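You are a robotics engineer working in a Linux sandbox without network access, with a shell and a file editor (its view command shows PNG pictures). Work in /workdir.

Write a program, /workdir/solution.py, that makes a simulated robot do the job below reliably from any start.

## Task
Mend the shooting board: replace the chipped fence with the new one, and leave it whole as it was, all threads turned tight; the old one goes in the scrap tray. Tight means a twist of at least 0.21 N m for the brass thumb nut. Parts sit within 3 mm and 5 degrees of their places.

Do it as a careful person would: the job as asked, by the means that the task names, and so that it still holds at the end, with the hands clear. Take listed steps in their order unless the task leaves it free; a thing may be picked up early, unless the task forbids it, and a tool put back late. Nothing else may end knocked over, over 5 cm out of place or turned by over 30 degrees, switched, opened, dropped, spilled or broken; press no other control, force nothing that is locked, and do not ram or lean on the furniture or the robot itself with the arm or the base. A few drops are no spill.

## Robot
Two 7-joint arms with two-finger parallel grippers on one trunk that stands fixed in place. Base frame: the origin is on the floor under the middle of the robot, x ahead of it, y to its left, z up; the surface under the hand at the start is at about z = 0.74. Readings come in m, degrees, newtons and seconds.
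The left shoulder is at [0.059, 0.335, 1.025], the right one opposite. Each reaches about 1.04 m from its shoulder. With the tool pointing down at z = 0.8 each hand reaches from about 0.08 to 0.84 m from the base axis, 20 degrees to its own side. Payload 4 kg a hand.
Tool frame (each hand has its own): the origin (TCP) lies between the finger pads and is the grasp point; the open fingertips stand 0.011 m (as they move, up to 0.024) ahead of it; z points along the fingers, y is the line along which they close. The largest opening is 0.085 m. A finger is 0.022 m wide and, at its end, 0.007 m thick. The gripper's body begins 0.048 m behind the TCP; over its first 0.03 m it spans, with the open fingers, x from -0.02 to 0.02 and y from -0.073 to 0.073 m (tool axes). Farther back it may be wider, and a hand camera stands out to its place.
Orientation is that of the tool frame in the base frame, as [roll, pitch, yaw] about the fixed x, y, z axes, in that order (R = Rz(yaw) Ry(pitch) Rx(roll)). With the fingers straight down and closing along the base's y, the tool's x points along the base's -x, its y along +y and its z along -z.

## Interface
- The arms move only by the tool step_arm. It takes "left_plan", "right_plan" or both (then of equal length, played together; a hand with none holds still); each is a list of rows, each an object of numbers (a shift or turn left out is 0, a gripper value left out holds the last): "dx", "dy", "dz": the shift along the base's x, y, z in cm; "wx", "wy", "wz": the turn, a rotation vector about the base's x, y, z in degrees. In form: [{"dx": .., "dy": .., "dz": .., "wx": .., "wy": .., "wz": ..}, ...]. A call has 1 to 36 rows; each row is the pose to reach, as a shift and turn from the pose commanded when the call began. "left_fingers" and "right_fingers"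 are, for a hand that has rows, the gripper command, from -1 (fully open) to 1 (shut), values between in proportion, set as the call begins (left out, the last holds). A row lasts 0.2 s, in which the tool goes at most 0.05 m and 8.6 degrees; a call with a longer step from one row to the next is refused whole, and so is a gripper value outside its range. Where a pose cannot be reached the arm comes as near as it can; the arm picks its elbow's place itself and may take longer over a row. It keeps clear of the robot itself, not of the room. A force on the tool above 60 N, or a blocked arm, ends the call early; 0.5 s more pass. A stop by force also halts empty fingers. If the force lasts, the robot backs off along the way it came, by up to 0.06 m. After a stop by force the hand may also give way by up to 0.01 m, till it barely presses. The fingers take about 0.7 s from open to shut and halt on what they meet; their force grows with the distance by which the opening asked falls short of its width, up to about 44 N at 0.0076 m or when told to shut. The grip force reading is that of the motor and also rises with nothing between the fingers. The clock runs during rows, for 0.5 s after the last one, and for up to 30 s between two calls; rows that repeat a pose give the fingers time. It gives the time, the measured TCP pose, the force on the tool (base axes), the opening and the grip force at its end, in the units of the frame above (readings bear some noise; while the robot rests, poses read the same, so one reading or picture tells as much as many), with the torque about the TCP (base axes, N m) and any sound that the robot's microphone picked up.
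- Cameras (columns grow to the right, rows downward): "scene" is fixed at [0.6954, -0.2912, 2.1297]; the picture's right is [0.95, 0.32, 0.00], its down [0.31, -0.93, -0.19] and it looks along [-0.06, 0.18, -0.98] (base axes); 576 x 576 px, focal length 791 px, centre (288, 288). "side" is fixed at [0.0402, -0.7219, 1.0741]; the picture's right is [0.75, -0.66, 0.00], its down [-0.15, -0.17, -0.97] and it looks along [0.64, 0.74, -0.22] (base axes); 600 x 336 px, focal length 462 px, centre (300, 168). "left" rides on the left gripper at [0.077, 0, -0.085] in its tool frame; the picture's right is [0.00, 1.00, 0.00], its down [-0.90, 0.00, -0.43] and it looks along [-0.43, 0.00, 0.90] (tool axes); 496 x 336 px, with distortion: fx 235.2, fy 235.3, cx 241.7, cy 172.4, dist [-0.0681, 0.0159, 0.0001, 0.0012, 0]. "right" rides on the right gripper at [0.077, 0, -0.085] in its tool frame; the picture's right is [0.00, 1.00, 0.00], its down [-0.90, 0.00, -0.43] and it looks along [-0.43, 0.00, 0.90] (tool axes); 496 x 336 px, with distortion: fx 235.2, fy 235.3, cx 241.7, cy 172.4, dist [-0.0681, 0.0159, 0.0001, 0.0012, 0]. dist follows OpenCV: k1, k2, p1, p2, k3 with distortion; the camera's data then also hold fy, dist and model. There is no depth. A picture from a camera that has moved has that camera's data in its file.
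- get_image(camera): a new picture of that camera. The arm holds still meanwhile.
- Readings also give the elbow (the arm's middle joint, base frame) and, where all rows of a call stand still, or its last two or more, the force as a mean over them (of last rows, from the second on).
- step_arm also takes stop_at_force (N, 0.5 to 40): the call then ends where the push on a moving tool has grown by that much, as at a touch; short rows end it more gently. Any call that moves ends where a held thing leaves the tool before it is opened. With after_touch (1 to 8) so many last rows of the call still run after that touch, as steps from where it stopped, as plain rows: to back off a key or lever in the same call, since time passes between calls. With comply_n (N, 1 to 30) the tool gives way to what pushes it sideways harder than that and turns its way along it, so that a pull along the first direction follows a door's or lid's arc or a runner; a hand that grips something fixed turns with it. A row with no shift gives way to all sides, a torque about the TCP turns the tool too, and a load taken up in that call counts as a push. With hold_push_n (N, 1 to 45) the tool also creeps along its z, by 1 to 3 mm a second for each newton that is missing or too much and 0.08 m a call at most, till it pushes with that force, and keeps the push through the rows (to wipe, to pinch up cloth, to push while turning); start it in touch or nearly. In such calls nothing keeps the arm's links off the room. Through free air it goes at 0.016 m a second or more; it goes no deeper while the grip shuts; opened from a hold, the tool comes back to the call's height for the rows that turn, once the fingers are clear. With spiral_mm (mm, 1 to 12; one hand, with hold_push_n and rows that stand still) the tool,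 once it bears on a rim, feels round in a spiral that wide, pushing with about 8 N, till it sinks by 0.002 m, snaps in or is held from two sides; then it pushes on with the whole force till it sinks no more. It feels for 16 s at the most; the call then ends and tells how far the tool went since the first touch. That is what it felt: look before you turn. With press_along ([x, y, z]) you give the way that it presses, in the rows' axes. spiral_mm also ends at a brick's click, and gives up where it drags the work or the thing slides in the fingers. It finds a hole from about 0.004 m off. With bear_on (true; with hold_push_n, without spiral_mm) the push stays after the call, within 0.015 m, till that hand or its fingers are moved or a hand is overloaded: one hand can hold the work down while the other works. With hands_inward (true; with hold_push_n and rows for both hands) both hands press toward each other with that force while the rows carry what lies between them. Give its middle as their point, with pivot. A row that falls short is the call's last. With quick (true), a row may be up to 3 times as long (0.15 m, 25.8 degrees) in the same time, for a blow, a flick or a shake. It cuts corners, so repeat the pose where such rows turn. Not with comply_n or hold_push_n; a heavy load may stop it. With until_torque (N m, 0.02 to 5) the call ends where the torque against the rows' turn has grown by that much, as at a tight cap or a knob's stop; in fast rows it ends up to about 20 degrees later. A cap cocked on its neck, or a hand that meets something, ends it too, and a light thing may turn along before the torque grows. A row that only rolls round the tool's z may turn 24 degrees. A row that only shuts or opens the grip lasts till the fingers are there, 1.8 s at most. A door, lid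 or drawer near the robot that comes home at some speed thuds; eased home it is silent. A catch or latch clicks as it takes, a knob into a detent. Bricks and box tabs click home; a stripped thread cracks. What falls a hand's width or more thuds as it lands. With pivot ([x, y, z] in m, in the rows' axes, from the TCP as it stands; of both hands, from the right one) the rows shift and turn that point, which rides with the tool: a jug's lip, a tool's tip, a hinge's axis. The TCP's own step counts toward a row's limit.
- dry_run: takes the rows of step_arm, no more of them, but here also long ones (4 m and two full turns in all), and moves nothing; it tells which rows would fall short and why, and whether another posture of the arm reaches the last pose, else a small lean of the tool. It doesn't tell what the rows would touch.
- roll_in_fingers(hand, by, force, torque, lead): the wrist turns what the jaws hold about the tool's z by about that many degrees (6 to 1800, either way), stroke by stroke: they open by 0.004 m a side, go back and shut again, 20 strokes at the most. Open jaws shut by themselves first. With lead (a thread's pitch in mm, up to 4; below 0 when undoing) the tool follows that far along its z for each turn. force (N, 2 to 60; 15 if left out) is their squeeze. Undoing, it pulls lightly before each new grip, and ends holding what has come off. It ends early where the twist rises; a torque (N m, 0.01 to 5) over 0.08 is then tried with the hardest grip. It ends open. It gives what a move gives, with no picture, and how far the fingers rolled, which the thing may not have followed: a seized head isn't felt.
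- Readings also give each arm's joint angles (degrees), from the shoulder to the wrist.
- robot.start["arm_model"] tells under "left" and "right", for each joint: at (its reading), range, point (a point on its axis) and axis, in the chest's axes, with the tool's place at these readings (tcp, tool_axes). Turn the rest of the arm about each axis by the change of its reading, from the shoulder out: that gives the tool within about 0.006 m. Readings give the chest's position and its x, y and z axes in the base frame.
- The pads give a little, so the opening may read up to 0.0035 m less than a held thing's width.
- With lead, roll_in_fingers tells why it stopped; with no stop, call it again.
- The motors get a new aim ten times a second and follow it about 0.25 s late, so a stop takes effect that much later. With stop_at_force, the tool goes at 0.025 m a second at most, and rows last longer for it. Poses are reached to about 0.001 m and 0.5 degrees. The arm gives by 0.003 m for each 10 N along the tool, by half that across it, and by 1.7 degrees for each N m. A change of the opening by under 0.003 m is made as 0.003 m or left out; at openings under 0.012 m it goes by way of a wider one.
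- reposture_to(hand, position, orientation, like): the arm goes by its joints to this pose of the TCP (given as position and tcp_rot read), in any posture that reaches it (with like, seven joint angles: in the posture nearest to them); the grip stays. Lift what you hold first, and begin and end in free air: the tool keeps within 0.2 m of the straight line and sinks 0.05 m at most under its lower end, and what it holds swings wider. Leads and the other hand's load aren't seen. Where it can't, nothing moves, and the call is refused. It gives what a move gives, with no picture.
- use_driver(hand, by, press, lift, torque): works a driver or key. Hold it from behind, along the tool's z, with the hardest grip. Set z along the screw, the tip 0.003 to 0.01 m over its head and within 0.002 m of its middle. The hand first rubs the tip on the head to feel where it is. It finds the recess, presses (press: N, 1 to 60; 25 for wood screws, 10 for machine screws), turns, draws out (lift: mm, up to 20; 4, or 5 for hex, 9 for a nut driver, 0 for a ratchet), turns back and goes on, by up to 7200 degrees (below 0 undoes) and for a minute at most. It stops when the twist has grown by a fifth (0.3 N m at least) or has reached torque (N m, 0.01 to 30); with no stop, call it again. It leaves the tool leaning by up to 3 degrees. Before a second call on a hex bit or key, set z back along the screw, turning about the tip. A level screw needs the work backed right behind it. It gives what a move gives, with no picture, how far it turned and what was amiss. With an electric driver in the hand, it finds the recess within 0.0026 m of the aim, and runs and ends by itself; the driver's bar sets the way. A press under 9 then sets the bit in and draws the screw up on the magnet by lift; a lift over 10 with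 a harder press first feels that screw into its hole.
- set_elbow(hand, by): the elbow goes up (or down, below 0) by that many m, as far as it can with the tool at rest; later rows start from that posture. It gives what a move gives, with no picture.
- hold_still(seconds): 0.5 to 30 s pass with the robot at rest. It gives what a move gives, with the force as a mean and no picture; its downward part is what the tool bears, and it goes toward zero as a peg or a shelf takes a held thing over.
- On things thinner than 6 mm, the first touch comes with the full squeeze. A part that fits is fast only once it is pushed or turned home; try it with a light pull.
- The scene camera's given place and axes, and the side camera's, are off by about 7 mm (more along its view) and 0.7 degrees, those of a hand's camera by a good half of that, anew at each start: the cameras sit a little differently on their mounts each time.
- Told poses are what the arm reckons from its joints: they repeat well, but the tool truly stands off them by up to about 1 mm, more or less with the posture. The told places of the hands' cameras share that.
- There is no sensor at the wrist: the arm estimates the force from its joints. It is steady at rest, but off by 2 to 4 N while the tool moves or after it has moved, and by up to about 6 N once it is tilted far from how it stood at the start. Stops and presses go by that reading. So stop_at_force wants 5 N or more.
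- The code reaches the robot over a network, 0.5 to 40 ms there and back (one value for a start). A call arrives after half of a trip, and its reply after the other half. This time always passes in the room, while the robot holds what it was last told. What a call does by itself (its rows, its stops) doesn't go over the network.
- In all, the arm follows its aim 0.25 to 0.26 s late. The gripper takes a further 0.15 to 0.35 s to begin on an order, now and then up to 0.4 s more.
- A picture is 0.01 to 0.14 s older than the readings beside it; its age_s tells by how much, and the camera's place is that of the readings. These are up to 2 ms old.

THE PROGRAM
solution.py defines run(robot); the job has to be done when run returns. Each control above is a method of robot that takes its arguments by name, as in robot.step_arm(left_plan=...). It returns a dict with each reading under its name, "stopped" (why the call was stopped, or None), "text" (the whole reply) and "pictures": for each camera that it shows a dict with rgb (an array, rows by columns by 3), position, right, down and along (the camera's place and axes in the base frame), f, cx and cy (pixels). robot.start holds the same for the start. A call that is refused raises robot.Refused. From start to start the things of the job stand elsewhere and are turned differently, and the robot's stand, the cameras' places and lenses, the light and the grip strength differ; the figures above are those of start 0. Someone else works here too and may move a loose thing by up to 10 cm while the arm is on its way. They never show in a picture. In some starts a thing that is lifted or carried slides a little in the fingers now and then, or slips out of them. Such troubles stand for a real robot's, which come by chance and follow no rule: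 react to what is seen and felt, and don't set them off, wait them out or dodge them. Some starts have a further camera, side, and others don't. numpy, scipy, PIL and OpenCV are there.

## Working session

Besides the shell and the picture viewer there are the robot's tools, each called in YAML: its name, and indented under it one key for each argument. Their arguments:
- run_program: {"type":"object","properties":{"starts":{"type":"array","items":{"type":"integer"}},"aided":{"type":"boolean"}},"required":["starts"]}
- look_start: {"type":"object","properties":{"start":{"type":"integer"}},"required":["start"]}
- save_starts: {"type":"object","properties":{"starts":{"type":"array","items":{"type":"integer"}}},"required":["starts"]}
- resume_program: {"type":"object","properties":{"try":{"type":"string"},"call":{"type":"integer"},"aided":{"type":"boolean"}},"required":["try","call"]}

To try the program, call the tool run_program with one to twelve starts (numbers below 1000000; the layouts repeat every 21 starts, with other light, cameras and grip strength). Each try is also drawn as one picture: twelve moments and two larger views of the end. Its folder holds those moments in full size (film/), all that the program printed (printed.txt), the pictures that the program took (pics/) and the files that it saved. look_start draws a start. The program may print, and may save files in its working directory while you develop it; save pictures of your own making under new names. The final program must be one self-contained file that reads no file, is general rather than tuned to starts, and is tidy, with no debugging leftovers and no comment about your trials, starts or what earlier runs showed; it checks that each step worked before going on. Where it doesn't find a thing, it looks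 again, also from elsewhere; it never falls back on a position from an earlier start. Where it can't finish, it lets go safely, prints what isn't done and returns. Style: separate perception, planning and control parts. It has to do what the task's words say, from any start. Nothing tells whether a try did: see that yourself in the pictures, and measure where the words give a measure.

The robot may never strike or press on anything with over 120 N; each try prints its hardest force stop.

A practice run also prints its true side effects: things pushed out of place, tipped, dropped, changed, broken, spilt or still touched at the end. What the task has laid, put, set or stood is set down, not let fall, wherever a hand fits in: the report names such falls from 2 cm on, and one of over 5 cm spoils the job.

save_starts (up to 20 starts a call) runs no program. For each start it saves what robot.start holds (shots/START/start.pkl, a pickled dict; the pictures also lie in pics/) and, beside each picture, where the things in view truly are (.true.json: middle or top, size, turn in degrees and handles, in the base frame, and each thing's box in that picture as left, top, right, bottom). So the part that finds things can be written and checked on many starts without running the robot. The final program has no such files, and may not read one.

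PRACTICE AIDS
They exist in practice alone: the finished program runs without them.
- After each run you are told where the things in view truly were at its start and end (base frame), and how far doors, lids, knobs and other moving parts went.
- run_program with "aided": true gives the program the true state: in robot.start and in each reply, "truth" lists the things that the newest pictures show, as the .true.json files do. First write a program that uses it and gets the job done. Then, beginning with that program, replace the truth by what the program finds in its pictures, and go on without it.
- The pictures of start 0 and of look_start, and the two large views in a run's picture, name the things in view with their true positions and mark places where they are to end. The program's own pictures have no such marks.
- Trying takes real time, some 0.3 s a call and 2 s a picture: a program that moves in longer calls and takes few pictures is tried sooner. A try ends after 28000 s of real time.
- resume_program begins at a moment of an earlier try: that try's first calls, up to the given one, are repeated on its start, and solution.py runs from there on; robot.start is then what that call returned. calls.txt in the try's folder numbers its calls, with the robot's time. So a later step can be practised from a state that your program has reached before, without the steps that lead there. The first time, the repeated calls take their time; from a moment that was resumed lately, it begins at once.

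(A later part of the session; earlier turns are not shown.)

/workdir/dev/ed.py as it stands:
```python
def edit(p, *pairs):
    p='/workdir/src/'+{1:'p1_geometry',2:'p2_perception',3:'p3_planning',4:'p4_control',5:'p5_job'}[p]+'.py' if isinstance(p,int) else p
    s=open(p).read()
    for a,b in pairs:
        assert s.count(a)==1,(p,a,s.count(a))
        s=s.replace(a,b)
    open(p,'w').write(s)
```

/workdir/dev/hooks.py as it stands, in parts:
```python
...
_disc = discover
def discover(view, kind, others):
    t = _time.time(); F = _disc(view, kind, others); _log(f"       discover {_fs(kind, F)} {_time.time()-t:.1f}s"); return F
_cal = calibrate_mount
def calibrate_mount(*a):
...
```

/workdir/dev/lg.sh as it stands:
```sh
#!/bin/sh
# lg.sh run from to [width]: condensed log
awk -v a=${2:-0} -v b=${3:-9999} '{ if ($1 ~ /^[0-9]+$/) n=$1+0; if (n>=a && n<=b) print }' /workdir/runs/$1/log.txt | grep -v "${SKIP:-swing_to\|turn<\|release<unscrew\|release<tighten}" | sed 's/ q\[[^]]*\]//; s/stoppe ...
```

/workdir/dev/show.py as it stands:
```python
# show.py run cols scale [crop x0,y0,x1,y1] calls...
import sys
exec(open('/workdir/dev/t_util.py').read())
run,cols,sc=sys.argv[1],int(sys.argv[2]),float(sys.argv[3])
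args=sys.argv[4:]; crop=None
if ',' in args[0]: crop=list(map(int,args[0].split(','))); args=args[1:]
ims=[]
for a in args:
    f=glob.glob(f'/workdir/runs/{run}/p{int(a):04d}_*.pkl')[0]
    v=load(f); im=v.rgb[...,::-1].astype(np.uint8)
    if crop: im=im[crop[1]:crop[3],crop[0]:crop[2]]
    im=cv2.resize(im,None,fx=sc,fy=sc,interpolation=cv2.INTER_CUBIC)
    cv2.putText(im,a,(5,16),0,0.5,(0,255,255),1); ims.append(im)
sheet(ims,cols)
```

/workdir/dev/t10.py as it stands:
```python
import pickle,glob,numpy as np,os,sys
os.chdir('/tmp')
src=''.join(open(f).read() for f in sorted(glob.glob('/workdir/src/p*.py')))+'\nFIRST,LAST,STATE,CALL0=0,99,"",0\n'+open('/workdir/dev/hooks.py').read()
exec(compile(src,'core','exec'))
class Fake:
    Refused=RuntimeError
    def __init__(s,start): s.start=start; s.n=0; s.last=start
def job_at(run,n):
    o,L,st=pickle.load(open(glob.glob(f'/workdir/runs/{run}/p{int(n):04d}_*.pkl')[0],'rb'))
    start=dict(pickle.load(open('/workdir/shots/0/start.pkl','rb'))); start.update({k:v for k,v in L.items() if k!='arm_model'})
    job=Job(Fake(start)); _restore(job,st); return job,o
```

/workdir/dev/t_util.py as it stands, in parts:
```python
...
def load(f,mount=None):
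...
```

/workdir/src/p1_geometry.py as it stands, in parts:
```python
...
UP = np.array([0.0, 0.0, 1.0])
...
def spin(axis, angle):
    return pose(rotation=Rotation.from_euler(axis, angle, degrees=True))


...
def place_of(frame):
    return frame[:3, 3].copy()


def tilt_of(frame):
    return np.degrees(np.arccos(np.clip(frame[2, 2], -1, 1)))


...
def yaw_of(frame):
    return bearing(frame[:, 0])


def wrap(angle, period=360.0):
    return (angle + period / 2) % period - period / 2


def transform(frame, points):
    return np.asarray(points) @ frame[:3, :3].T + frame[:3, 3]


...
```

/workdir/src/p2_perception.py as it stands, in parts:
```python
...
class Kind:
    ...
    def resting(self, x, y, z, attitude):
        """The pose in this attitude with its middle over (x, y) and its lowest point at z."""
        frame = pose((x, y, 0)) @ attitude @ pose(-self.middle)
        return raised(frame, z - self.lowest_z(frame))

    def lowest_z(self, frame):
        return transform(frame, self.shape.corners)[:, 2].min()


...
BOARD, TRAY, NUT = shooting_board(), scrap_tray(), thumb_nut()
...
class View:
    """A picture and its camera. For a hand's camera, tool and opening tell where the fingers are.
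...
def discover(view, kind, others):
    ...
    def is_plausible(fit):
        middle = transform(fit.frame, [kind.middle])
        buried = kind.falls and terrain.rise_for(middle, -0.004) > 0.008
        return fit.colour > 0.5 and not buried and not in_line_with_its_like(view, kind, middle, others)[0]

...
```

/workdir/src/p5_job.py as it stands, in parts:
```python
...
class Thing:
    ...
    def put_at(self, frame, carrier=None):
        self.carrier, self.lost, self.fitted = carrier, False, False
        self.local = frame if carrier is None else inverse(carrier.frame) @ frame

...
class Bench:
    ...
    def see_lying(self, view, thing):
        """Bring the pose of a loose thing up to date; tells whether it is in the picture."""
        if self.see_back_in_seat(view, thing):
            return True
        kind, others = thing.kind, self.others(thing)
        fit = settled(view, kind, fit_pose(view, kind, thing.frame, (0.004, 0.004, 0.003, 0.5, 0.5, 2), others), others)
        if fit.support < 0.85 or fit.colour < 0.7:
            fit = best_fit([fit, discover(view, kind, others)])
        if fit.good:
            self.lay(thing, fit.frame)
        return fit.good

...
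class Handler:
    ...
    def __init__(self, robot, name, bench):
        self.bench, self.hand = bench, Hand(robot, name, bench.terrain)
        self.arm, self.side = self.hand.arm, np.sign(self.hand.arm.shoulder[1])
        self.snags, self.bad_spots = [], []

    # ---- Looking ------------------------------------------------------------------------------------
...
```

```bash
cd /workdir; dev/lg.sh 032_start72 61 125 150 | grep -v "park\|unwind\|REPOS" | cut -c1-150 | sed 's/ chi\[.*//; s/new\[[^ ]* bar\[[^ ]* //; s/_inject<//; s/ e\[.*//' | head -100;  dev/lg.sh 032_start73 62 100 150 | grep -v "park\|unwind\|REPOS"| cut -c1-150 | sed 's/ chi\[.*//; s/new\[[^ ]* bar\[[^ ]* //; s/_inject<//; s/ e\[.*//' | head -70
```

```text
  61 173s r move<lift n3 p[669.8,-135.3,867.7] h18
!!!! Trouble('INJECTED nut')
==== take off the near nut at call 65 t=182 real=219
  66 184s r travel<_overviews n10 p[670.4,-135.4,967.7] h18
  67 PIC right nut[676,-129,824]/18/58 nut[770,-135,818]/-90/0
       fit settled nut s0.68 c0.95/0.00 m[678.1,-129.4,821.9] y48.1 t46 d[-0.0,0.3,-0.7,-0.0,0.0,0.0]
       discover nut s0.68 c0.95/0.00 m[678.3,-129.3,822.6] y48.1 t46 3.8s
  68 189s r travel<find n3 p[679.3,-128.0,895.8] h18
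  69 PIC right nut[676,-129,824]/18/58 nut[770,-135,818]/-90/0
       fit see_lying nut s0.59 c0.95/0.00 m[678.2,-129.6,823.2] y48.0 t46 d[-0.1,-0.3,0.6,-0.0,-0.0,-0.0]
       fit settled nut s0.57 c0.95/0.00 m[678.0,-129.7,822.8] y48.1 t46 d[0.0,0.0,0.2,-0.0,0.0,0.0]
       fit settled nut s0.33 c1.00/0.00 m[673.0,-130.2,818.4] y3.6 t180 d[0.2,0.5,-0.2,0.0,-0.0,0.0]
       discover nut s0.33 c1.00/0.00 m[673.0,-130.2,818.4] y-147.5 t180 2.3s
  70 193s r travel<_overviews n3 p[674.7,-133.6,967.9] h18
  71 PIC right nut[676,-129,824]/18/58 nut[770,-135,818]/-90/0
       fit settled nut s0.74 c0.97/0.00 m[677.9,-129.2,822.0] y45.2 t46 d[0.3,0.2,-0.6,-0.0,0.0,0.0]
       discover nut s0.74 c0.97/0.00 m[678.1,-129.2,822.6] y45.2 t46 3.0s
  72 198s r travel<_overviews n7 p[593.1,-200.2,1084.5] h0
  73 PIC right nut[676,-129,824]/18/58 nut[770,-135,818]/-90/0
       fit settled nut s0.86 c1.00/0.00 m[680.4,-121.5,783.2] y36.2 t46 d[-0.8,-0.3,-0.2,-0.0,0.0,0.0]
       discover nut s1.00 c1.00/0.00 m[680.9,-121.3,783.7] y29.5 t53 2.6s
  74 202s r travel<_overviews n6 p[512.9,-50.5,1084.6] h0
  75 PIC right nut[676,-129,824]/18/58 nut[770,-135,818]/-90/0
       fit settled nut s0.41 c0.71/0.24 m[673.0,-126.6,818.2] y116.7 t0 d[-0.9,0.2,-0.4,-0.0,-0.0,-0.0]
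       discover nut s0.41 c0.71/0.24 m[673.0,-126.6,818.2] y171.5 t0 2.8s
  76 207s r travel<_overviews n9 p[493.4,-330.3,1085.1] h-0
  77 PIC right nut[676,-129,824]/18/58 nut[770,-135,818]/-90/0
       fit settled nut s0.59 c0.51/0.00 m[671.6,-134.5,836.2] y45.9 t46 d[1.0,1.0,1.0,-0.0,0.0,-0.0]
       discover nut s0.94 c0.97/0.00 m[670.3,-135.7,835.6] y62.0 t56 1.9s
  78 212s r travel<_overviews n13 p[513.4,120.8,1083.8] h-0
  79 PIC right nut[676,-129,824]/18/58 nut[770,-135,818]/-90/0
       fit settled nut s0.75 c0.83/0.00 m[680.3,-130.3,822.4] y46.8 t46 d[-0.2,0.2,-0.2,-0.0,0.0,0.0]
       discover nut s0.75 c0.83/0.00 m[680.2,-130.1,822.6] y46.8 t46 1.7s
  80 216s r travel<_overviews n9 p[323.2,-100.1,1084.3] h-0
  81 PIC right nut[676,-129,824]/18/58 nut[770,-135,818]/-90/0
       discover nut none 0.8s
  82 219s r travel<_overviews n8 p[323.1,-380.4,1084.5] h0
  83 PIC right nut[676,-129,824]/18/58 nut[770,-135,818]/-90/0
       discover nut none 0.6s
  84 PIC scene nut[676,-129,824]/18/58 nut[770,-135,818]/-90/0
       fit settled nut s0.73 c0.74/0.00 m[677.9,-139.8,823.1] y122.3 t46 d[0.7,-0.9,0.5,0.0,0.0,0.0]
       discover nut s0.73 c0.74/0.00 m[678.1,-140.0,822.6] y122.3 t46 1.2s
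!!!! Trouble('the nut is nowhere to be seen')
==== take off the near nut at call 88 t=228 real=273
  89 231s r travel<_overviews n10 p[674.5,-132.6,967.3] h18
  90 PIC right nut[676,-129,824]/18/58 nut[770,-135,818]/-90/0
       fit settled nut s0.72 c0.95/0.00 m[677.6,-129.5,822.0] y44.4 t46 d[0.3,0.3,-0.6,0.0,-0.0,-0.0]
       discover nut s0.72 c0.95/0.00 m[677.7,-129.4,822.6] y44.4 t46 3.6s
  91 236s r travel<find n3 p[679.6,-128.2,896.1] h18
  92 PIC right nut[676,-129,824]/18/58 nut[770,-135,818]/-90/0
       fit see_lying nut s0.59 c0.88/0.00 m[678.0,-129.6,822.7] y44.3 t46 d[0.3,-0.2,0.1,-0.1,-0.0,-0.0]
       fit settled nut s0.59 c0.88/0.00 m[678.0,-129.6,822.7] y44.4 t46 d[0.0,-0.0,0.1,-0.0,0.0,0.0]
       fit settled nut s0.16 c0.93/0.63 m[600.0,-201.8,772.8] y53.9 t46 d[-0.0,0.3,-0.1,-0.0,0.0,0.0]
       discover nut s0.16 c0.93/0.63 m[600.1,-201.7,772.9] y53.9 t46 3.6s
  93 241s r travel<_overviews n3 p[673.2,-133.9,967.8] h18
  94 PIC right nut[676,-129,824]/18/58 nut[770,-135,818]/-90/0
       fit settled nut s0.68 c0.95/0.00 m[677.7,-129.3,821.9] y46.8 t46 d[0.2,0.5,-0.7,-0.0,0.0,0.0]
       discover nut s0.99 c0.97/0.00 m[676.5,-130.3,820.3] y52.0 t59 1.3s
  95 244s r travel<_overviews n7 p[592.8,-200.4,1084.9] h-0
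  96 PIC right nut[676,-129,824]/18/58 nut[770,-135,818]/-90/0
       fit settled nut s0.68 c0.92/0.00 m[676.3,-131.7,818.6] y-41.8 t0 d[0.3,-0.5,-0.1,0.0,0.0,0.0]
       discover nut s0.68 c0.92/0.00 m[676.3,-131.7,818.6] y-58.2 t0 2.1s
  97 248s r travel<_overviews n6 p[513.4,-49.9,1083.9] h-0
  98 PIC right nut[676,-129,824]/18/58 nut[770,-135,818]/-90/0
       fit settled nut s0.55 c0.95/0.00 m[678.1,-128.9,822.6] y44.0 t46 d[-0.1,-0.1,-0.0,0.0,0.0,-0.0]
       discover nut s0.55 c0.95/0.00 m[678.1,-128.9,822.6] y44.0 t46 1.3s
  99 252s r travel<_overviews n9 p[493.3,-330.0,1085.0] h-0
 100 PIC right nut[676,-129,824]/18/58 nut[770,-135,818]/-90/0
       fit settled nut s0.62 c0.45/0.00 m[671.8,-132.8,834.5] y46.5 t46 d[0.9,0.9,0.9,-0.0,0.0,0.0]
       discover nut s0.98 c0.94/0.00 m[670.7,-134.0,834.0] y28.6 t55 2.3s
 101 257s r travel<_overviews n13 p[513.8,120.3,1084.5] h-0
 102 PIC right nut[676,-129,824]/18/58 nut[770,-135,818]/-90/0
       fit settled nut s0.74 c0.79/0.00 m[676.6,-123.6,831.4] y42.9 t46 d[0.1,0.2,-0.1,-0.0,0.0,0.0]
       discover nut s0.96 c0.79/0.00 m[676.2,-124.1,832.1] y25.5 t59 1.4s
 103 261s r travel<_overviews n9 p[323.5,-100.6,1084.3] h0
 104 PIC right nut[676,-129,824]/18/58 nut[770,-135,818]/-90/0
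       discover nut none 0.5s
 105 264s r travel<_overviews n8 p[322.9,-380.1,1084.6] h0
 106 PIC right nut[676,-129,824]/18/58 nut[770,-135,818]/-90/0
       discover nut none 0.5s
 107 PIC scene nut[676,-129,824]/18/58 nut[770,-135,818]/-90/0
       fit settled nut s0.73 c0.80/0.00 m[676.9,-138.8,822.6] y124.1 t46 d[-0.1,-0.2,-0.0,0.0,-0.0,0.0]
       discover nut s0.73 c0.80/0.00 m[676.9,-138.8,822.6] y124.1 t46 0.7s
!!!! Trouble('the nut is nowhere to be seen')
==== take off the near nut at call 111 t=273 real=322
 112 275s r travel<_overviews n10 p[673.5,-132.5,967.0] h18
 113 PIC right nut[676,-129,824]/18/58 nut[770,-135,818]/-90/0
       fit settled nut s0.74 c0.93/0.00 m[677.8,-129.4,821.8] y45.1 t46 d[0.3,0.3,-0.8,-0.0,0.0,0.0]
       discover nut s0.97 c0.97/0.00 m[676.4,-130.3,820.2] y53.8 t59 3.2s
 114 280s r travel<find n3 p[678.3,-129.0,892.9] h18
 115 PIC right nut[676,-129,824]/18/58 nut[770,-135,818]/-90/0
       fit see_lying nut s0.93 c0.93/0.00 m[677.0,-130.3,822.8] y53.7 t58 d[0.5,0.0,2.6,0.0,-0.0,-0.0]
       fit settled nut s0.60 c0.95/0.00 m[677.8,-129.7,822.1] y45.1 t46 d[0.4,0.3,-0.5,-0.0,0.0,0.0]
 116 281s r travel<find n2 p[678.8,-128.2,895.4] h18
 117 PIC right nut[676,-129,824]/18/58 nut[770,-135,818]/-90/0
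       fit see_lying nut s0.94 c0.90/0.00 m[677.1,-130.2,822.7] y53.7 t58 d[0.1,0.1,-0.0,-0.0,-0.0,-0.0]
       fit settled nut s0.64 c0.90/0.00 m[678.0,-129.7,822.4] y45.0 t46 d[0.4,0.2,-0.2,-0.0,0.0,-0.0]
 118 283s r travel<reach_down n6 p[677.2,-130.0,879.1] h45
 119 286s r move<reach_down n9 p[677.8,-130.6,839.6] h45
 120 287s r set_fingers<grip n1 p[676.8,-129.1,839.9] h45
  62 176s r travel<carry_over n3 p[616.2,57.2,865.2] h35
!!!! Trouble('INJECTED nut')
==== take off the near nut at call 66 t=186 real=214
  67 189s r travel<_overviews n12 p[597.0,42.5,965.8] h35
  68 PIC right nut[631,59,780]/-62/180 nut[720,15,818]/-90/0
       fit settled nut s1.00 c1.00/0.08 m[631.9,57.8,780.0] y-123.1 t0 d[-0.4,-0.6,-0.8,0.0,-0.0,0.0]
       discover nut s1.00 c1.00/0.08 m[632.0,57.9,780.8] y-150.9 t0 0.3s
  69 191s r travel<find n4 p[632.2,57.8,854.7] h35
  70 PIC right nut[631,59,780]/-62/180 nut[720,15,818]/-90/0
       fit see_lying nut s0.51 c0.96/0.00 m[631.2,57.4,779.2] y-150.9 t0 d[-0.8,-0.5,-1.6,0.0,-0.0,-0.0]
       fit settled nut s0.57 c1.00/0.00 m[631.6,57.7,780.1] y-130.0 t0 d[-0.2,-0.2,-0.7,0.0,-0.0,-0.0]
       fit settled nut s0.45 c1.00/0.00 m[634.0,58.8,779.6] y46.7 t0 d[-0.1,-0.7,-1.2,0.0,-0.1,0.0]
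       discover nut s0.45 c1.00/0.00 m[634.5,59.2,780.8] y-140.8 t0 0.9s
  71 193s r travel<_overviews n4 p[611.8,44.3,966.8] h34
  72 PIC right nut[631,59,780]/-62/180 nut[720,15,818]/-90/0
       fit settled nut s0.97 c1.00/0.04 m[631.9,57.8,780.3] y-139.0 t0 d[-0.7,-0.6,-0.5,0.0,-0.0,-0.0]
       discover nut s0.97 c1.00/0.04 m[632.0,57.9,780.8] y-132.3 t0 0.3s
  73 196s r travel<_overviews n8 p[512.5,119.7,1084.2] h-0
  74 PIC right nut[631,59,780]/-62/180 nut[720,15,818]/-90/0
       fit settled nut s0.82 c1.00/0.16 m[631.5,58.9,780.9] y-45.1 t0 d[0.8,-0.7,0.1,0.0,0.0,-0.0]
       discover nut s0.82 c1.00/0.16 m[631.5,58.9,780.8] y-45.7 t0 0.6s
  75 198s r travel<_overviews n6 p[512.6,-50.4,1084.2] h-0
  76 PIC right nut[631,59,780]/-62/180 nut[720,15,818]/-90/0
       fit settled nut s0.98 c1.00/0.00 m[631.2,58.3,780.8] y-31.4 t180 d[0.1,-0.1,0.0,0.0,-0.0,0.0]
       discover nut s0.98 c1.00/0.00 m[631.2,58.3,780.8] y-116.0 t180 3.0s
  77 203s r travel<_overviews n6 p[593.5,-199.8,1084.7] h0
  78 PIC right nut[631,59,780]/-62/180 nut[720,15,818]/-90/0
       fit settled nut s0.91 c1.00/0.00 m[631.3,58.7,780.7] y130.4 t180 d[-0.0,0.1,-0.1,-0.0,-0.0,-0.0]
       discover nut s0.91 c1.00/0.00 m[631.3,58.6,780.8] y124.8 t180 2.0s
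  79 207s r travel<_overviews n9 p[323.3,-100.8,1084.4] h0
  80 PIC right nut[631,59,780]/-62/180 nut[720,15,818]/-90/0
       fit settled nut s0.72 c1.00/0.00 m[625.9,56.2,781.8] y-165.0 t0 d[0.9,1.0,1.0,-0.0,0.0,0.0]
       discover nut s0.86 c1.00/0.00 m[608.1,45.4,807.7] y-0.3 t14 3.6s
  81 213s r travel<_overviews n9 p[493.6,-330.5,1084.5] h0
  82 PIC right nut[631,59,780]/-62/180 nut[720,15,818]/-90/0
       fit settled nut s0.86 c1.00/0.00 m[631.0,58.9,780.7] y75.7 t180 d[-0.0,0.1,-0.0,-0.0,0.0,0.0]
       discover nut s0.86 c1.00/0.00 m[631.0,58.9,780.8] y77.7 t180 2.9s
  83 217s r travel<_overviews n6 p[323.4,-378.9,1084.9] h0
  84 PIC right nut[631,59,780]/-62/180 nut[720,15,818]/-90/0
       fit settled nut s0.54 c0.68/0.00 m[626.8,-225.9,778.0] y65.4 t90 d[-0.7,-1.1,-0.9,0.0,-0.0,0.0]
       discover nut s0.54 c0.68/0.00 m[626.2,-226.3,778.9] y67.3 t90 2.5s
  85 PIC scene nut[631,59,780]/-62/180 nut[720,15,818]/-90/0
       fit settled nut s0.85 c1.00/0.00 m[632.3,49.1,781.1] y-3.9 t0 d[0.8,-0.2,0.3,0.0,0.0,0.0]
       discover nut s0.85 c1.00/0.00 m[632.4,49.0,780.8] y-16.4 t0 0.1s
!!!! Trouble('the nut is nowhere to be seen')
==== take off the near nut at call 87 t=223 real=261
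  88 226s r travel<_overviews n13 p[611.7,44.0,966.2] h35
  89 PIC right nut[631,59,780]/-62/180 nut[720,15,818]/-90/0
       fit settled nut s0.97 c1.00/0.08 m[632.1,58.3,780.3] y-148.3 t0 d[-0.7,-0.4,-0.5,0.0,-0.0,0.0]
       discover nut s0.97 c1.00/0.08 m[632.2,58.3,780.8] y-147.0 t0 0.3s
  90 228s r travel<find n4 p[632.4,58.4,854.1] h34
  91 PIC right nut[631,59,780]/-62/180 nut[720,15,818]/-90/0
       fit see_lying nut s0.56 c0.96/0.00 m[631.9,57.6,779.9] y-147.0 t0 d[-0.3,-0.7,-0.9,0.0,0.0,-0.0]
       fit settled nut s0.60 c0.92/0.00 m[632.0,57.6,780.2] y-85.7 t0 d[-0.2,-0.2,-0.6,0.0,-0.0,0.0]
       fit settled nut s0.92 c1.00/0.17 m[632.1,57.7,780.5] y139.7 t180 d[-0.1,-0.1,-0.3,0.0,-0.0,-0.0]
       discover nut s0.92 c1.00/0.17 m[632.2,57.8,780.8] y-142.6 t180 2.5s
  92 232s r travel<find n2 p[632.0,57.8,849.2] h34
  93 PIC right nut[631,59,780]/-62/180 nut[720,15,818]/-90/0
       fit see_lying nut s0.91 c0.78/0.17 m[631.8,57.9,779.9] y-142.6 t180 d[-0.4,0.1,-0.9,0.0,-0.0,0.0]
       fit settled nut s0.91 c0.78/0.06 m[632.0,58.0,780.3] y-132.0 t180 d[-0.2,-0.1,-0.5,0.0,-0.0,-0.0]
  94 240s r travel<reach_down n27 p[632.7,52.5,842.1] h-86
  95 242s r move<reach_down n9 p[632.8,52.6,801.4] h-86
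  96 243s r set_fingers<grip n1 p[632.6,52.8,802.0] h-85
  97 244s r lift<take n1 p[632.5,52.8,802.0] h-85
  98 247s r move<lift n13 p[632.0,52.9,858.9] h-85
  99 PIC right nut[632,59,837]/-63/180 nut[720,15,818]/-90/0
       fit see_load nut s0.87 c1.00/0.00 m[632.3,58.4,837.9] y94.5 t180 d[0.8,0.1,0.2,0.0,0.0,0.0]
 100 249s r travel<carry_over n4 p[630.8,41.6,870.1] h-70
#### injected drop of nut ['travel', 'carry_over', 'put']
```

```bash
cd /workdir; cat dev/t13.py dev/t13c.py; nproc; du -sh runs; df -h /workdir | tail -1
```

```text
# replay see_lying / search on logged pictures, compare with the truth
exec(open('/workdir/dev/t10.py').read())
import re,random,collections,time
cases=[]
for log in sorted(sum([glob.glob(f'/workdir/runs/{r}/log.txt') for r in sys.argv[1:]],[])):
    run=log.split('/')[3]; n=None; seen=set(); drop=False
    for line in open(log):
        m=re.match(r' *(\d+) PIC (right|left)',line)
        if m: n=int(m[1])
        elif re.match(r' *\d+ ',line): n=None
        if line.startswith('!!!!'): drop=True
        m=re.match(r' +(fit see_lying|discover) (thumb nut|clamping bar|chipped fence|new fence)',line)
        if m and n and n not in seen: seen.add(n); cases.append((run,n,m[1],m[2]))
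random.seed(2); random.shuffle(cases)
cases=cases[int(os.environ.get('A',0)):int(os.environ.get('B',200))]
out={}
for run,n,how,name in cases:
    job,o=job_at(run,n); b=job.bench
    c=list(o['pictures'])[0]; h=getattr(job,c).hand
    if not h.calibrated: continue
    v=View(o['pictures'][c],h.mount,h.frame,h.opening)
    ths=[t for t in b.things if t.kind.name==name]
    if how=='discover': th=next((t for t in ths if t.lost),ths[0])
    else: th=min(ths,key=lambda t:np.linalg.norm(place_of(t.frame)-transform(h.frame,(0,0,.07))))
    if how=='discover':
        b._overviews=lambda hand,thing:iter([v])
        try: b.search(h,th); ok=True
        except Trouble: ok=False
    else: ok=bool(b.see_lying(v,th))
    T=[t for t in o['truth'] if 'centre' in t and t['name'].endswith(name)]
    res=None
    if ok and T:
        m=transform(th.frame,UP*th.kind.height/2); t=min(T,key=lambda t:np.linalg.norm(m-t['centre']))
        e=(m-t['centre'])*1e3; tl=tilt_of(th.frame)
        dt=abs(tl-t['tilt']) if th.kind is NUT else abs(abs(wrap(tl,180))-abs(wrap(t['tilt'],180)))
        res=(round(np.hypot(*e[:2]),1),round(e[2],1),round(dt),t['tilt'])
    out[run,n,how,name]=res
pickle.dump(out,open('/tmp/'+os.environ.get('OUT','o')+'.pkl','wb'))
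import pickle,sys,numpy as np
def L(p): return {**pickle.load(open(f'/tmp/{p}1.pkl','rb')),**pickle.load(open(f'/tmp/{p}2.pkl','rb'))}
A,B=L(sys.argv[1]),L(sys.argv[2])
def bad(k,r): 
    return r is not None and (r[0]>(8 if k[2]=='discover' else 4) or abs(r[1])>(6 if k[2]=='discover' else 3.5) or r[2]>5)
for name,D in((sys.argv[1],A),(sys.argv[2],B)):
    for how in('discover','fit see_lying'):
        K=[k for k in D if k[2]==how]; R=[D[k] for k in K if D[k]]
        print(name,how,len(K),'found',len(R),'bad',sum(bad(k,D[k]) for k in K),'med',np.median(np.abs(R),axis=0)[:3],'p90',np.percentile(np.abs(R),90,axis=0)[:3])
for k in sorted(B):
    if k in A and (bad(k,B[k]) or (B[k] is None and A[k] is not None and not bad(k,A[k]))): print(k,A[k] and tuple(map(float,A[k])),'->',B[k] and tuple(map(float,B[k])))
2
5.8G	runs
/dev/vda        252G  7.4G   74G  10% /
```

```bash
cd /workdir; cat > /tmp/e.py <<'EOF'
exec(open('/workdir/dev/ed.py').read())
edit(2,
('''def discover(view, kind, others):
    """Search a picture for a thing, wherever and however it may lie. Returns the best fit."""
''','''def discover(view, kind, others, hints=()):
    """Search a picture for a thing, however it may lie: where its colour shows, and at the places of hints.

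    Returns the best fit.
    """
'''),
('''    spots = []
    for point, yaw''','''    spots = [(*transform(hint, kind.middle)[:2], kind.lowest_z(hint), yaw_of(hint)) for hint in hints]
    for point, yaw'''),
)
edit(5,('discover(view, kind, others)])','discover(view, kind, others, [thing.frame])])'))
EOF
python3 /tmp/e.py; sed -i 's/def discover(view, kind, others):/def discover(view, kind, others, *a):/; s/F = _disc(view, kind, others);/F = _disc(view, kind, others, *(() if globals().get("NOHINT") else a));/' dev/hooks.py
cat > dev/t32.py <<'EOF'
# close looks at fallen parts, begun from a wrong attitude
exec(open('/workdir/dev/t10.py').read())
import re,random,time
NOHINT=sys.argv[1]=='old'
cases=[]
for log in sorted(sum([glob.glob(f'/workdir/runs/{r}/log.txt') for r in ('025*','026*','032*')],[])):
    run=log.split('/')[3]; n=None; seen=set(); prev=''
    for line in open(log):
        m=re.match(r' *(\d+) PIC (right|left)',line)
        if m: n=int(m[1]) if 'travel<find' in prev else None; pl=line
        elif re.match(r' *\d+ ',line): n=None; prev=line
        m=re.match(r' +(fit see_lying) (thumb nut|clamping bar|chipped fence|new fence)',line)
        if m and n and n not in seen: seen.add(n); cases.append((run,n,m[2]))
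random.seed(2); random.shuffle(cases); rng=np.random.default_rng(0)
out={}
for run,n,name in cases:
    job,o=job_at(run,n); b=job.bench
    c=list(o['pictures'])[0]; h=getattr(job,c).hand
    ths=[t for t in b.things if t.kind.name==name]
    th=min(ths,key=lambda t:np.linalg.norm(place_of(t.frame)-transform(h.frame,(0,0,.07))))
    T=[t for t in o['truth'] if 'centre' in t and t['name'].endswith(name)]
    if not T: continue
    m=transform(th.frame,UP*th.kind.height/2); t=min(T,key=lambda t:np.linalg.norm(m-t['centre']))
    if np.linalg.norm(m-t['centre'])>0.01 or (t['tilt']<8 or (th.kind is not NUT and t['tilt']>172)): continue
    v=View(o['pictures'][c],h.mount,h.frame,h.opening)
    x,y=m[:2]+rng.normal(0,0.002,2)
    th.put_at(th.kind.resting(x,y,th.kind.lowest_z(th.frame),spin('z',yaw_of(th.frame))))
    t0=time.time(); ok=bool(b.see_lying(v,th)); res=None
    if ok:
        m=transform(th.frame,UP*th.kind.height/2); e=(m-t['centre'])*1e3; tl=tilt_of(th.frame)
        dt=abs(tl-t['tilt']) if th.kind is NUT else abs(abs(wrap(tl,180))-abs(wrap(t['tilt'],180)))
        res=(round(np.hypot(*e[:2]),1),round(e[2],1),round(dt))
    out[run,n,name,t['tilt']]=res,time.time()-t0
pickle.dump(out,open(f'/tmp/h_{sys.argv[1]}.pkl','wb'))
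EOF
(OMP_NUM_THREADS=1 timeout 570 python3 dev/t32.py old & OMP_NUM_THREADS=1 timeout 570 python3 dev/t32.py new; wait)
cat > dev/t32c.py <<'EOF'
import pickle,numpy as np
A,B=[pickle.load(open(f'/tmp/h_{k}.pkl','rb')) for k in('old','new')]
bad=lambda r: r is not None and (r[0]>5 or abs(r[1])>5 or r[2]>10)
for D in A,B: print(len(D),'none',sum(r is None for r,_ in D.values()),'bad',sum(bad(r) for r,_ in D.values()),'t',np.mean([t for _,t in D.values()]))
for k in sorted(B):
    if B[k][0] is None or bad(B[k][0]): print(k,A[k][0] and tuple(map(float,A[k][0])),B[k][0] and tuple(map(float,B[k][0])))
EOF
python3 dev/t32c.py
```

```text
158 none 26 bad 14 t 1.451769617539418
158 none 2 bad 3 t 1.9318046147310282
('025_start34', 227, 'chipped fence', 29) None (0.5, 6.5, 1.0)
('026_start34', 187, 'chipped fence', 90) None None
('032_start62', 520, 'thumb nut', 90) None None
('032_start63', 73, 'thumb nut', 90) (5.1, 0.7, 0.0) (5.1, 0.7, 0.0)
('032_start67', 536, 'thumb nut', 180) (1.6, -3.1, 180.0) (1.6, -3.1, 180.0)
```

```bash
cd /workdir; dev/lg.sh 032_start67 530 575 150 | grep -v "park\|unwind\|REPOS"| cut -c1-150 | sed 's/ chi\[.*//; s/new\[[^ ]* bar\[[^ ]* //; s/_inject<//; s/ e\[.*//' | head -70; for d in runs/02[2-6]_* runs/032_*; do grep PIC $d/log.txt | tail -1 | grep -o "nut\[[^ ]*" | sed 's/.*\///' | tr '\n' ' '; done; python3 dev/show.py 032_start67 2 1.5 534 536
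```

```text
 530 958s r move<lift n9 p[580.9,-92.5,824.5] h40
!!!! Trouble('the nut left the fingers')
==== screw on and tighten the near nut at call 532 t=963 real=999
 533 965s r travel<_overviews n9 p[576.8,-96.0,967.2] h25
 534 PIC right nut[578,-95,780]/23/180 nut[669,-36,818]/18/0
       fit settled nut s0.91 c1.00/0.00 m[575.5,-95.1,780.5] y91.4 t180 d[-0.0,0.1,-0.3,-0.0,-0.0,-0.0]
       discover nut s0.91 c1.00/0.00 m[575.6,-95.0,780.8] y136.2 t180 1.0s
 535 968s r travel<find n4 p[575.7,-94.7,849.1] h25
 536 PIC right nut[578,-95,780]/23/180 nut[669,-36,818]/18/0
       fit see_lying nut s0.88 c0.42/0.00 m[575.7,-94.3,780.5] y136.1 t180 d[0.1,0.7,-0.3,-0.0,0.0,-0.0]
       fit settled nut s0.88 c0.42/0.00 m[575.8,-94.3,780.6] y51.9 t180 d[-0.1,-0.1,-0.2,-0.0,0.0,0.0]
       fit settled nut s0.59 c0.58/0.00 m[577.9,-93.6,779.1] y-167.2 t0 d[-0.6,-0.6,-1.7,0.0,-0.1,-0.0]
       discover nut s0.59 c0.58/0.00 m[578.5,-93.2,780.8] y-150.8 t0 0.9s
 537 974s r travel<reach_down n9 p[578.7,-90.1,835.8] h55
 538 976s r move<reach_down n8 p[578.9,-89.7,801.4] h55
 539 977s r set_fingers<grip n1 p[578.9,-89.7,800.9] h55
 540 978s r lift<take n1 p[578.9,-89.7,800.9] h55
 541 980s r move<lift n7 p[579.5,-89.3,827.5] h55
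 542 PIC right nut[577,-94,807]/23/180 nut[669,-36,818]/18/0
       fit see_load nut s0.96 c1.00/0.00 m[575.3,-92.8,808.0] y-125.1 t180 d[-1.1,1.0,0.6,-0.1,0.1,0.0]
 543 984s r travel<carry_over n16 p[575.5,-117.4,811.6] h85
 544 PIC right nut[578,-98,806]/-5/90 nut[669,-36,818]/18/0
       fit see_load nut s0.95 c1.00/0.00 m[575.9,-98.0,806.2] y-105.7 t90 d[0.2,-0.2,-0.0,0.0,-0.0,0.0]
 545 986s r move<touch_down n11 p[575.5,-116.8,792.2] h85
 546 987s r ease_down<touch_down n1 p[575.5,-116.8,792.1] h85
 547 988s r ease_down<touch_down n1 p[575.5,-116.8,792.1] h85
 548 989s r move<set_down n2 p[575.5,-116.8,792.1] h85
 549 990s r set_fingers<release n1 p[575.4,-116.8,791.1] h84
 550 992s r move<back_off n5 p[570.6,-168.7,810.7] h85
 551 PIC right nut[577,-98,787]/-6/90 nut[669,-36,818]/18/0
       fit see_lying nut s0.93 c1.00/0.00 m[575.2,-97.0,786.4] y4.4 t90 d[-0.4,0.3,-0.8,0.0,-0.0,0.0]
       fit settled nut s0.94 c1.00/0.00 m[575.2,-97.5,786.8] y56.6 t90 d[0.0,0.3,-0.3,0.0,-0.0,0.0]
 552 997s r travel<find n22 p[575.6,-94.5,858.0] h24
 553 PIC right nut[577,-98,787]/-6/90 nut[669,-36,818]/18/0
       fit see_lying nut s0.91 c0.86/0.00 m[575.2,-97.0,787.3] y-110.9 t90 d[0.1,0.8,0.2,-0.0,0.0,-0.1]
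       fit settled nut s0.91 c0.86/0.00 m[575.2,-97.0,787.3] y-96.3 t90 d[0.0,0.0,0.1,-0.0,0.0,-0.1]
 554 1000s r travel<reach_down n12 p[575.9,-88.3,842.0] h85
 555 1002s r move<reach_down n9 p[575.9,-89.3,804.8] h85
 556 1004s r set_fingers<grip n1 p[576.3,-88.8,805.1] h85
 557 1005s r lift<take n1 p[576.3,-88.8,805.1] h85
 558 1006s r move<lift n5 p[576.2,-89.1,824.3] h85
 559 PIC right nut[576,-98,806]/-6/90 nut[669,-36,818]/18/0
       fit see_load nut s0.88 c0.69/0.00 m[574.3,-97.9,806.8] y84.4 t90 d[-1.1,-0.6,0.4,-0.0,0.0,-0.0]
 560 1010s r travel<carry_over n13 p[573.6,-122.9,808.5] h84
 561 PIC right nut[576,-108,800]/-73/0 nut[669,-36,818]/18/0
       fit see_load nut s0.94 c1.00/0.00 m[574.4,-106.0,798.6] y83.9 t0 d[0.1,-0.6,-0.9,0.0,0.0,0.0]
 562 1012s r move<touch_down n10 p[573.7,-122.7,790.7] h84
 563 1013s r ease_down<touch_down n1 p[573.7,-122.7,790.7] h84
 564 1014s r ease_down<touch_down n1 p[573.7,-122.8,790.6] h84
 565 1015s r move<set_down n2 p[573.7,-122.7,790.7] h84
 566 1016s r set_fingers<release n1 p[574.1,-122.9,790.2] h84
 567 1018s r move<back_off n5 p[568.6,-174.2,809.5] h84
 568 PIC right nut[576,-108,780]/-73/0 nut[669,-36,818]/18/0
       fit see_lying nut s1.00 c1.00/0.00 m[574.3,-106.8,779.5] y83.9 t0 d[-0.1,-1.3,-1.3,0.0,-0.0,-0.0]
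       fit settled nut s0.98 c1.00/0.00 m[574.2,-107.6,780.2] y-100.3 t0 d[0.0,0.5,-0.6,-0.0,-0.0,0.0]
 569 1023s r travel<find n22 p[574.4,-108.8,854.8] h24
 570 PIC right nut[576,-108,780]/-73/0 nut[669,-36,818]/18/0
       fit see_lying nut s0.99 c1.00/0.00 m[573.8,-107.5,779.8] y107.5 t0 d[-0.3,0.6,-1.0,-0.0,0.0,-0.0]
       fit settled nut s0.98 c1.00/0.00 m[574.1,-107.4,780.5] y85.3 t0 d[-0.1,-0.1,-0.3,0.0,-0.0,0.0]
 571 1026s r travel<reach_down n2 p[573.7,-107.3,832.3] h24
 572 1028s r move<reach_down n8 p[574.2,-107.4,798.7] h24
 573 1029s r set_fingers<grip n1 p[574.2,-107.4,799.0] h24
 574 1030s r lift<take n1 p[574.2,-107.4,799.0] h24
 575 1032s r move<lift n5 p[574.1,-108.0,817.8] h24
0 0 0 0 0 0 0 0 0 0 0 0 0 0 0 0 0 0 0 0 0 0 0 0 0 0 0 180 0 0 0 0 90 0 0 0 0 0 0 0 0 0 0 0 0 0 0 0 0 0 0 180 0 0 0 0 0 0 0 0 0 0 0 0 0 0 0 0 90 0 0 0 0 0 0 0 0 0 0 0 0 0 0 0 0 90 0 0 0 0 0 0 0 0 0 90 0 0 0 0 90 0 0 0 0 0 0 0 0 0 0 0 0 0 0 0 0 0 0 0 0 0 
```

View /workdir/out/a.png

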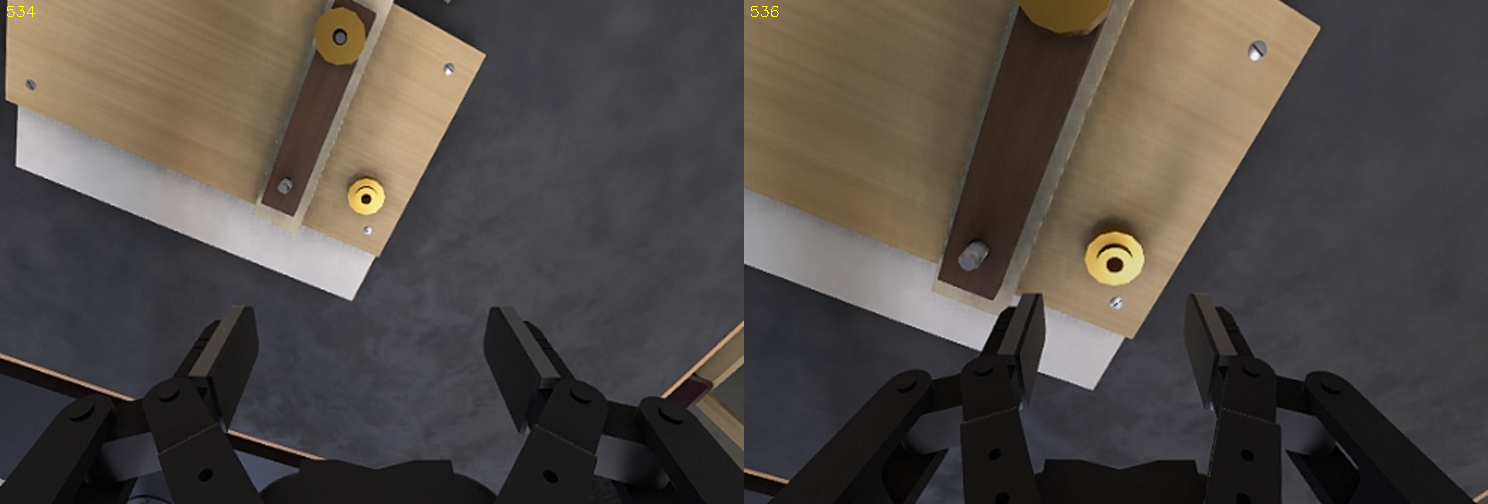

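```bash
cd /workdir; for d in runs/02[2-9]_* runs/03[02]_*; do echo "$d $(grep PIC $d/log.txt | tail -1 | grep -o "\(nut\|bar\|new\|chi\)\[[^ ]*" | sed 's/\[.*\//:/' | tr '\n' ' ') $(grep -c mended\\. $d/printed.txt)"; done | grep ":[1-9]" | cut -c1-120
cat > /tmp/e.py <<'EOF'
exec(open('/workdir/dev/ed.py').read())
edit(2,('return fit.colour > 0.5 and not buried','return fit.colour > 0.3 and not buried'))
EOF
python3 /tmp/e.py; (OMP_NUM_THREADS=1 timeout 570 python3 dev/t32.py new; wait); python3 dev/t32c.py
```

```text
runs/024_start34 new:0 bar:0 nut:0 nut:180 chi:0  0
runs/024_start35 new:0 bar:0 nut:0 nut:0 chi:90  0
runs/024_start36 new:180 bar:0 nut:0 nut:0 chi:0  1
runs/024_start37 new:0 bar:0 nut:90 nut:0 chi:0  0
runs/025_start34 new:0 bar:0 nut:0 nut:180 chi:31  0
runs/025_start44 new:180 bar:0 nut:0 nut:0 chi:0  1
runs/025_start45 new:0 bar:180 nut:0 nut:0 chi:0  1
runs/025_start49 new:0 bar:0 nut:90 nut:0 chi:0  0
runs/026_start34 new:0 bar:0 nut:0 nut:0 chi:180  1
runs/026_start38 new:0 bar:180 nut:0 nut:0 chi:0  0
runs/026_start55 new:0 bar:90 nut:0 nut:90 chi:0  0
runs/026_start57 new:180 bar:0 nut:0 nut:0 chi:0  1
runs/026_start58 new:0 bar:180 nut:0 nut:0 chi:0  1
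runs/026_start60 new:0 bar:0 nut:0 nut:90 chi:0  0
runs/026_start61 new:0 bar:0 nut:0 nut:0 chi:180  1
runs/027_start55 new:0 bar:91 nut:0 nut:0 chi:0  0
runs/028_start55 new:0 bar:180 nut:0 nut:0 chi:0  0
runs/029_start55 new:0 bar:180 nut:0 nut:0 chi:0  1
runs/030_start38 new:0 bar:180 nut:0 nut:0 chi:0  1
runs/032_start63 new:0 bar:0 nut:90 nut:0 chi:0  0
runs/032_start71 new:0 bar:180 nut:0 nut:0 chi:0  1
runs/032_start72 new:180 bar:0 nut:0 nut:0 chi:0  1
158 none 26 bad 14 t 1.451769617539418
158 none 2 bad 2 t 1.8506185993363586
('025_start34', 227, 'chipped fence', 29) None (0.5, 6.5, 1.0)
('026_start34', 187, 'chipped fence', 90) None None
('032_start62', 520, 'thumb nut', 90) None None
('032_start63', 73, 'thumb nut', 90) (5.1, 0.7, 0.0) (5.1, 0.7, 0.0)
```

```bash
cd /workdir; ls; ls dev src; wc -l src/*; cat dev/build.sh
```

```text
dev
old
out
pics
runs
shots
solution.py
src
start0
dev:
base.py
base2.py
base3.py
build.sh
colstat.py
ed.py
hooks.py
lg.sh
log.sh
mont.py
show.py
sum.sh
summ.py
t1.py
t10.py
t11.py
t12.py
t13.py
t13c.py
t2.py
t20.py
t21.py
t22.py
t23.py
t24.py
t3.py
t30.py
t31.py
t32.py
t32c.py
t4.py
t5.py
t6.py
t7.py
t8.py
t9.py
t_util.py
tile.py
x_break.py
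x_inject.py
x_look.py
x_short.py

src:
p1_geometry.py
p2_perception.py
p3_planning.py
p4_control.py
p5_job.py
  204 src/p1_geometry.py
  422 src/p2_perception.py
  261 src/p3_planning.py
  199 src/p4_control.py
  703 src/p5_job.py
 1789 total
#!/bin/sh
# build.sh final | build.sh dev [FIRST LAST [STATE CALL0]]
cd /workdir
cat src/p*.py > solution.py
if [ "$1" = dev ]; then
  printf '\nFIRST, LAST, STATE, CALL0 = %s, %s, "%s", %s\n' "${2:-0}" "${3:-99}" "${4:-}" "${5:-0}" >> solution.py
  cat dev/hooks.py $EXTRA >> solution.py
fi
python3 -c "import ast;ast.parse(open('solution.py').read())" && wc -l solution.py
```

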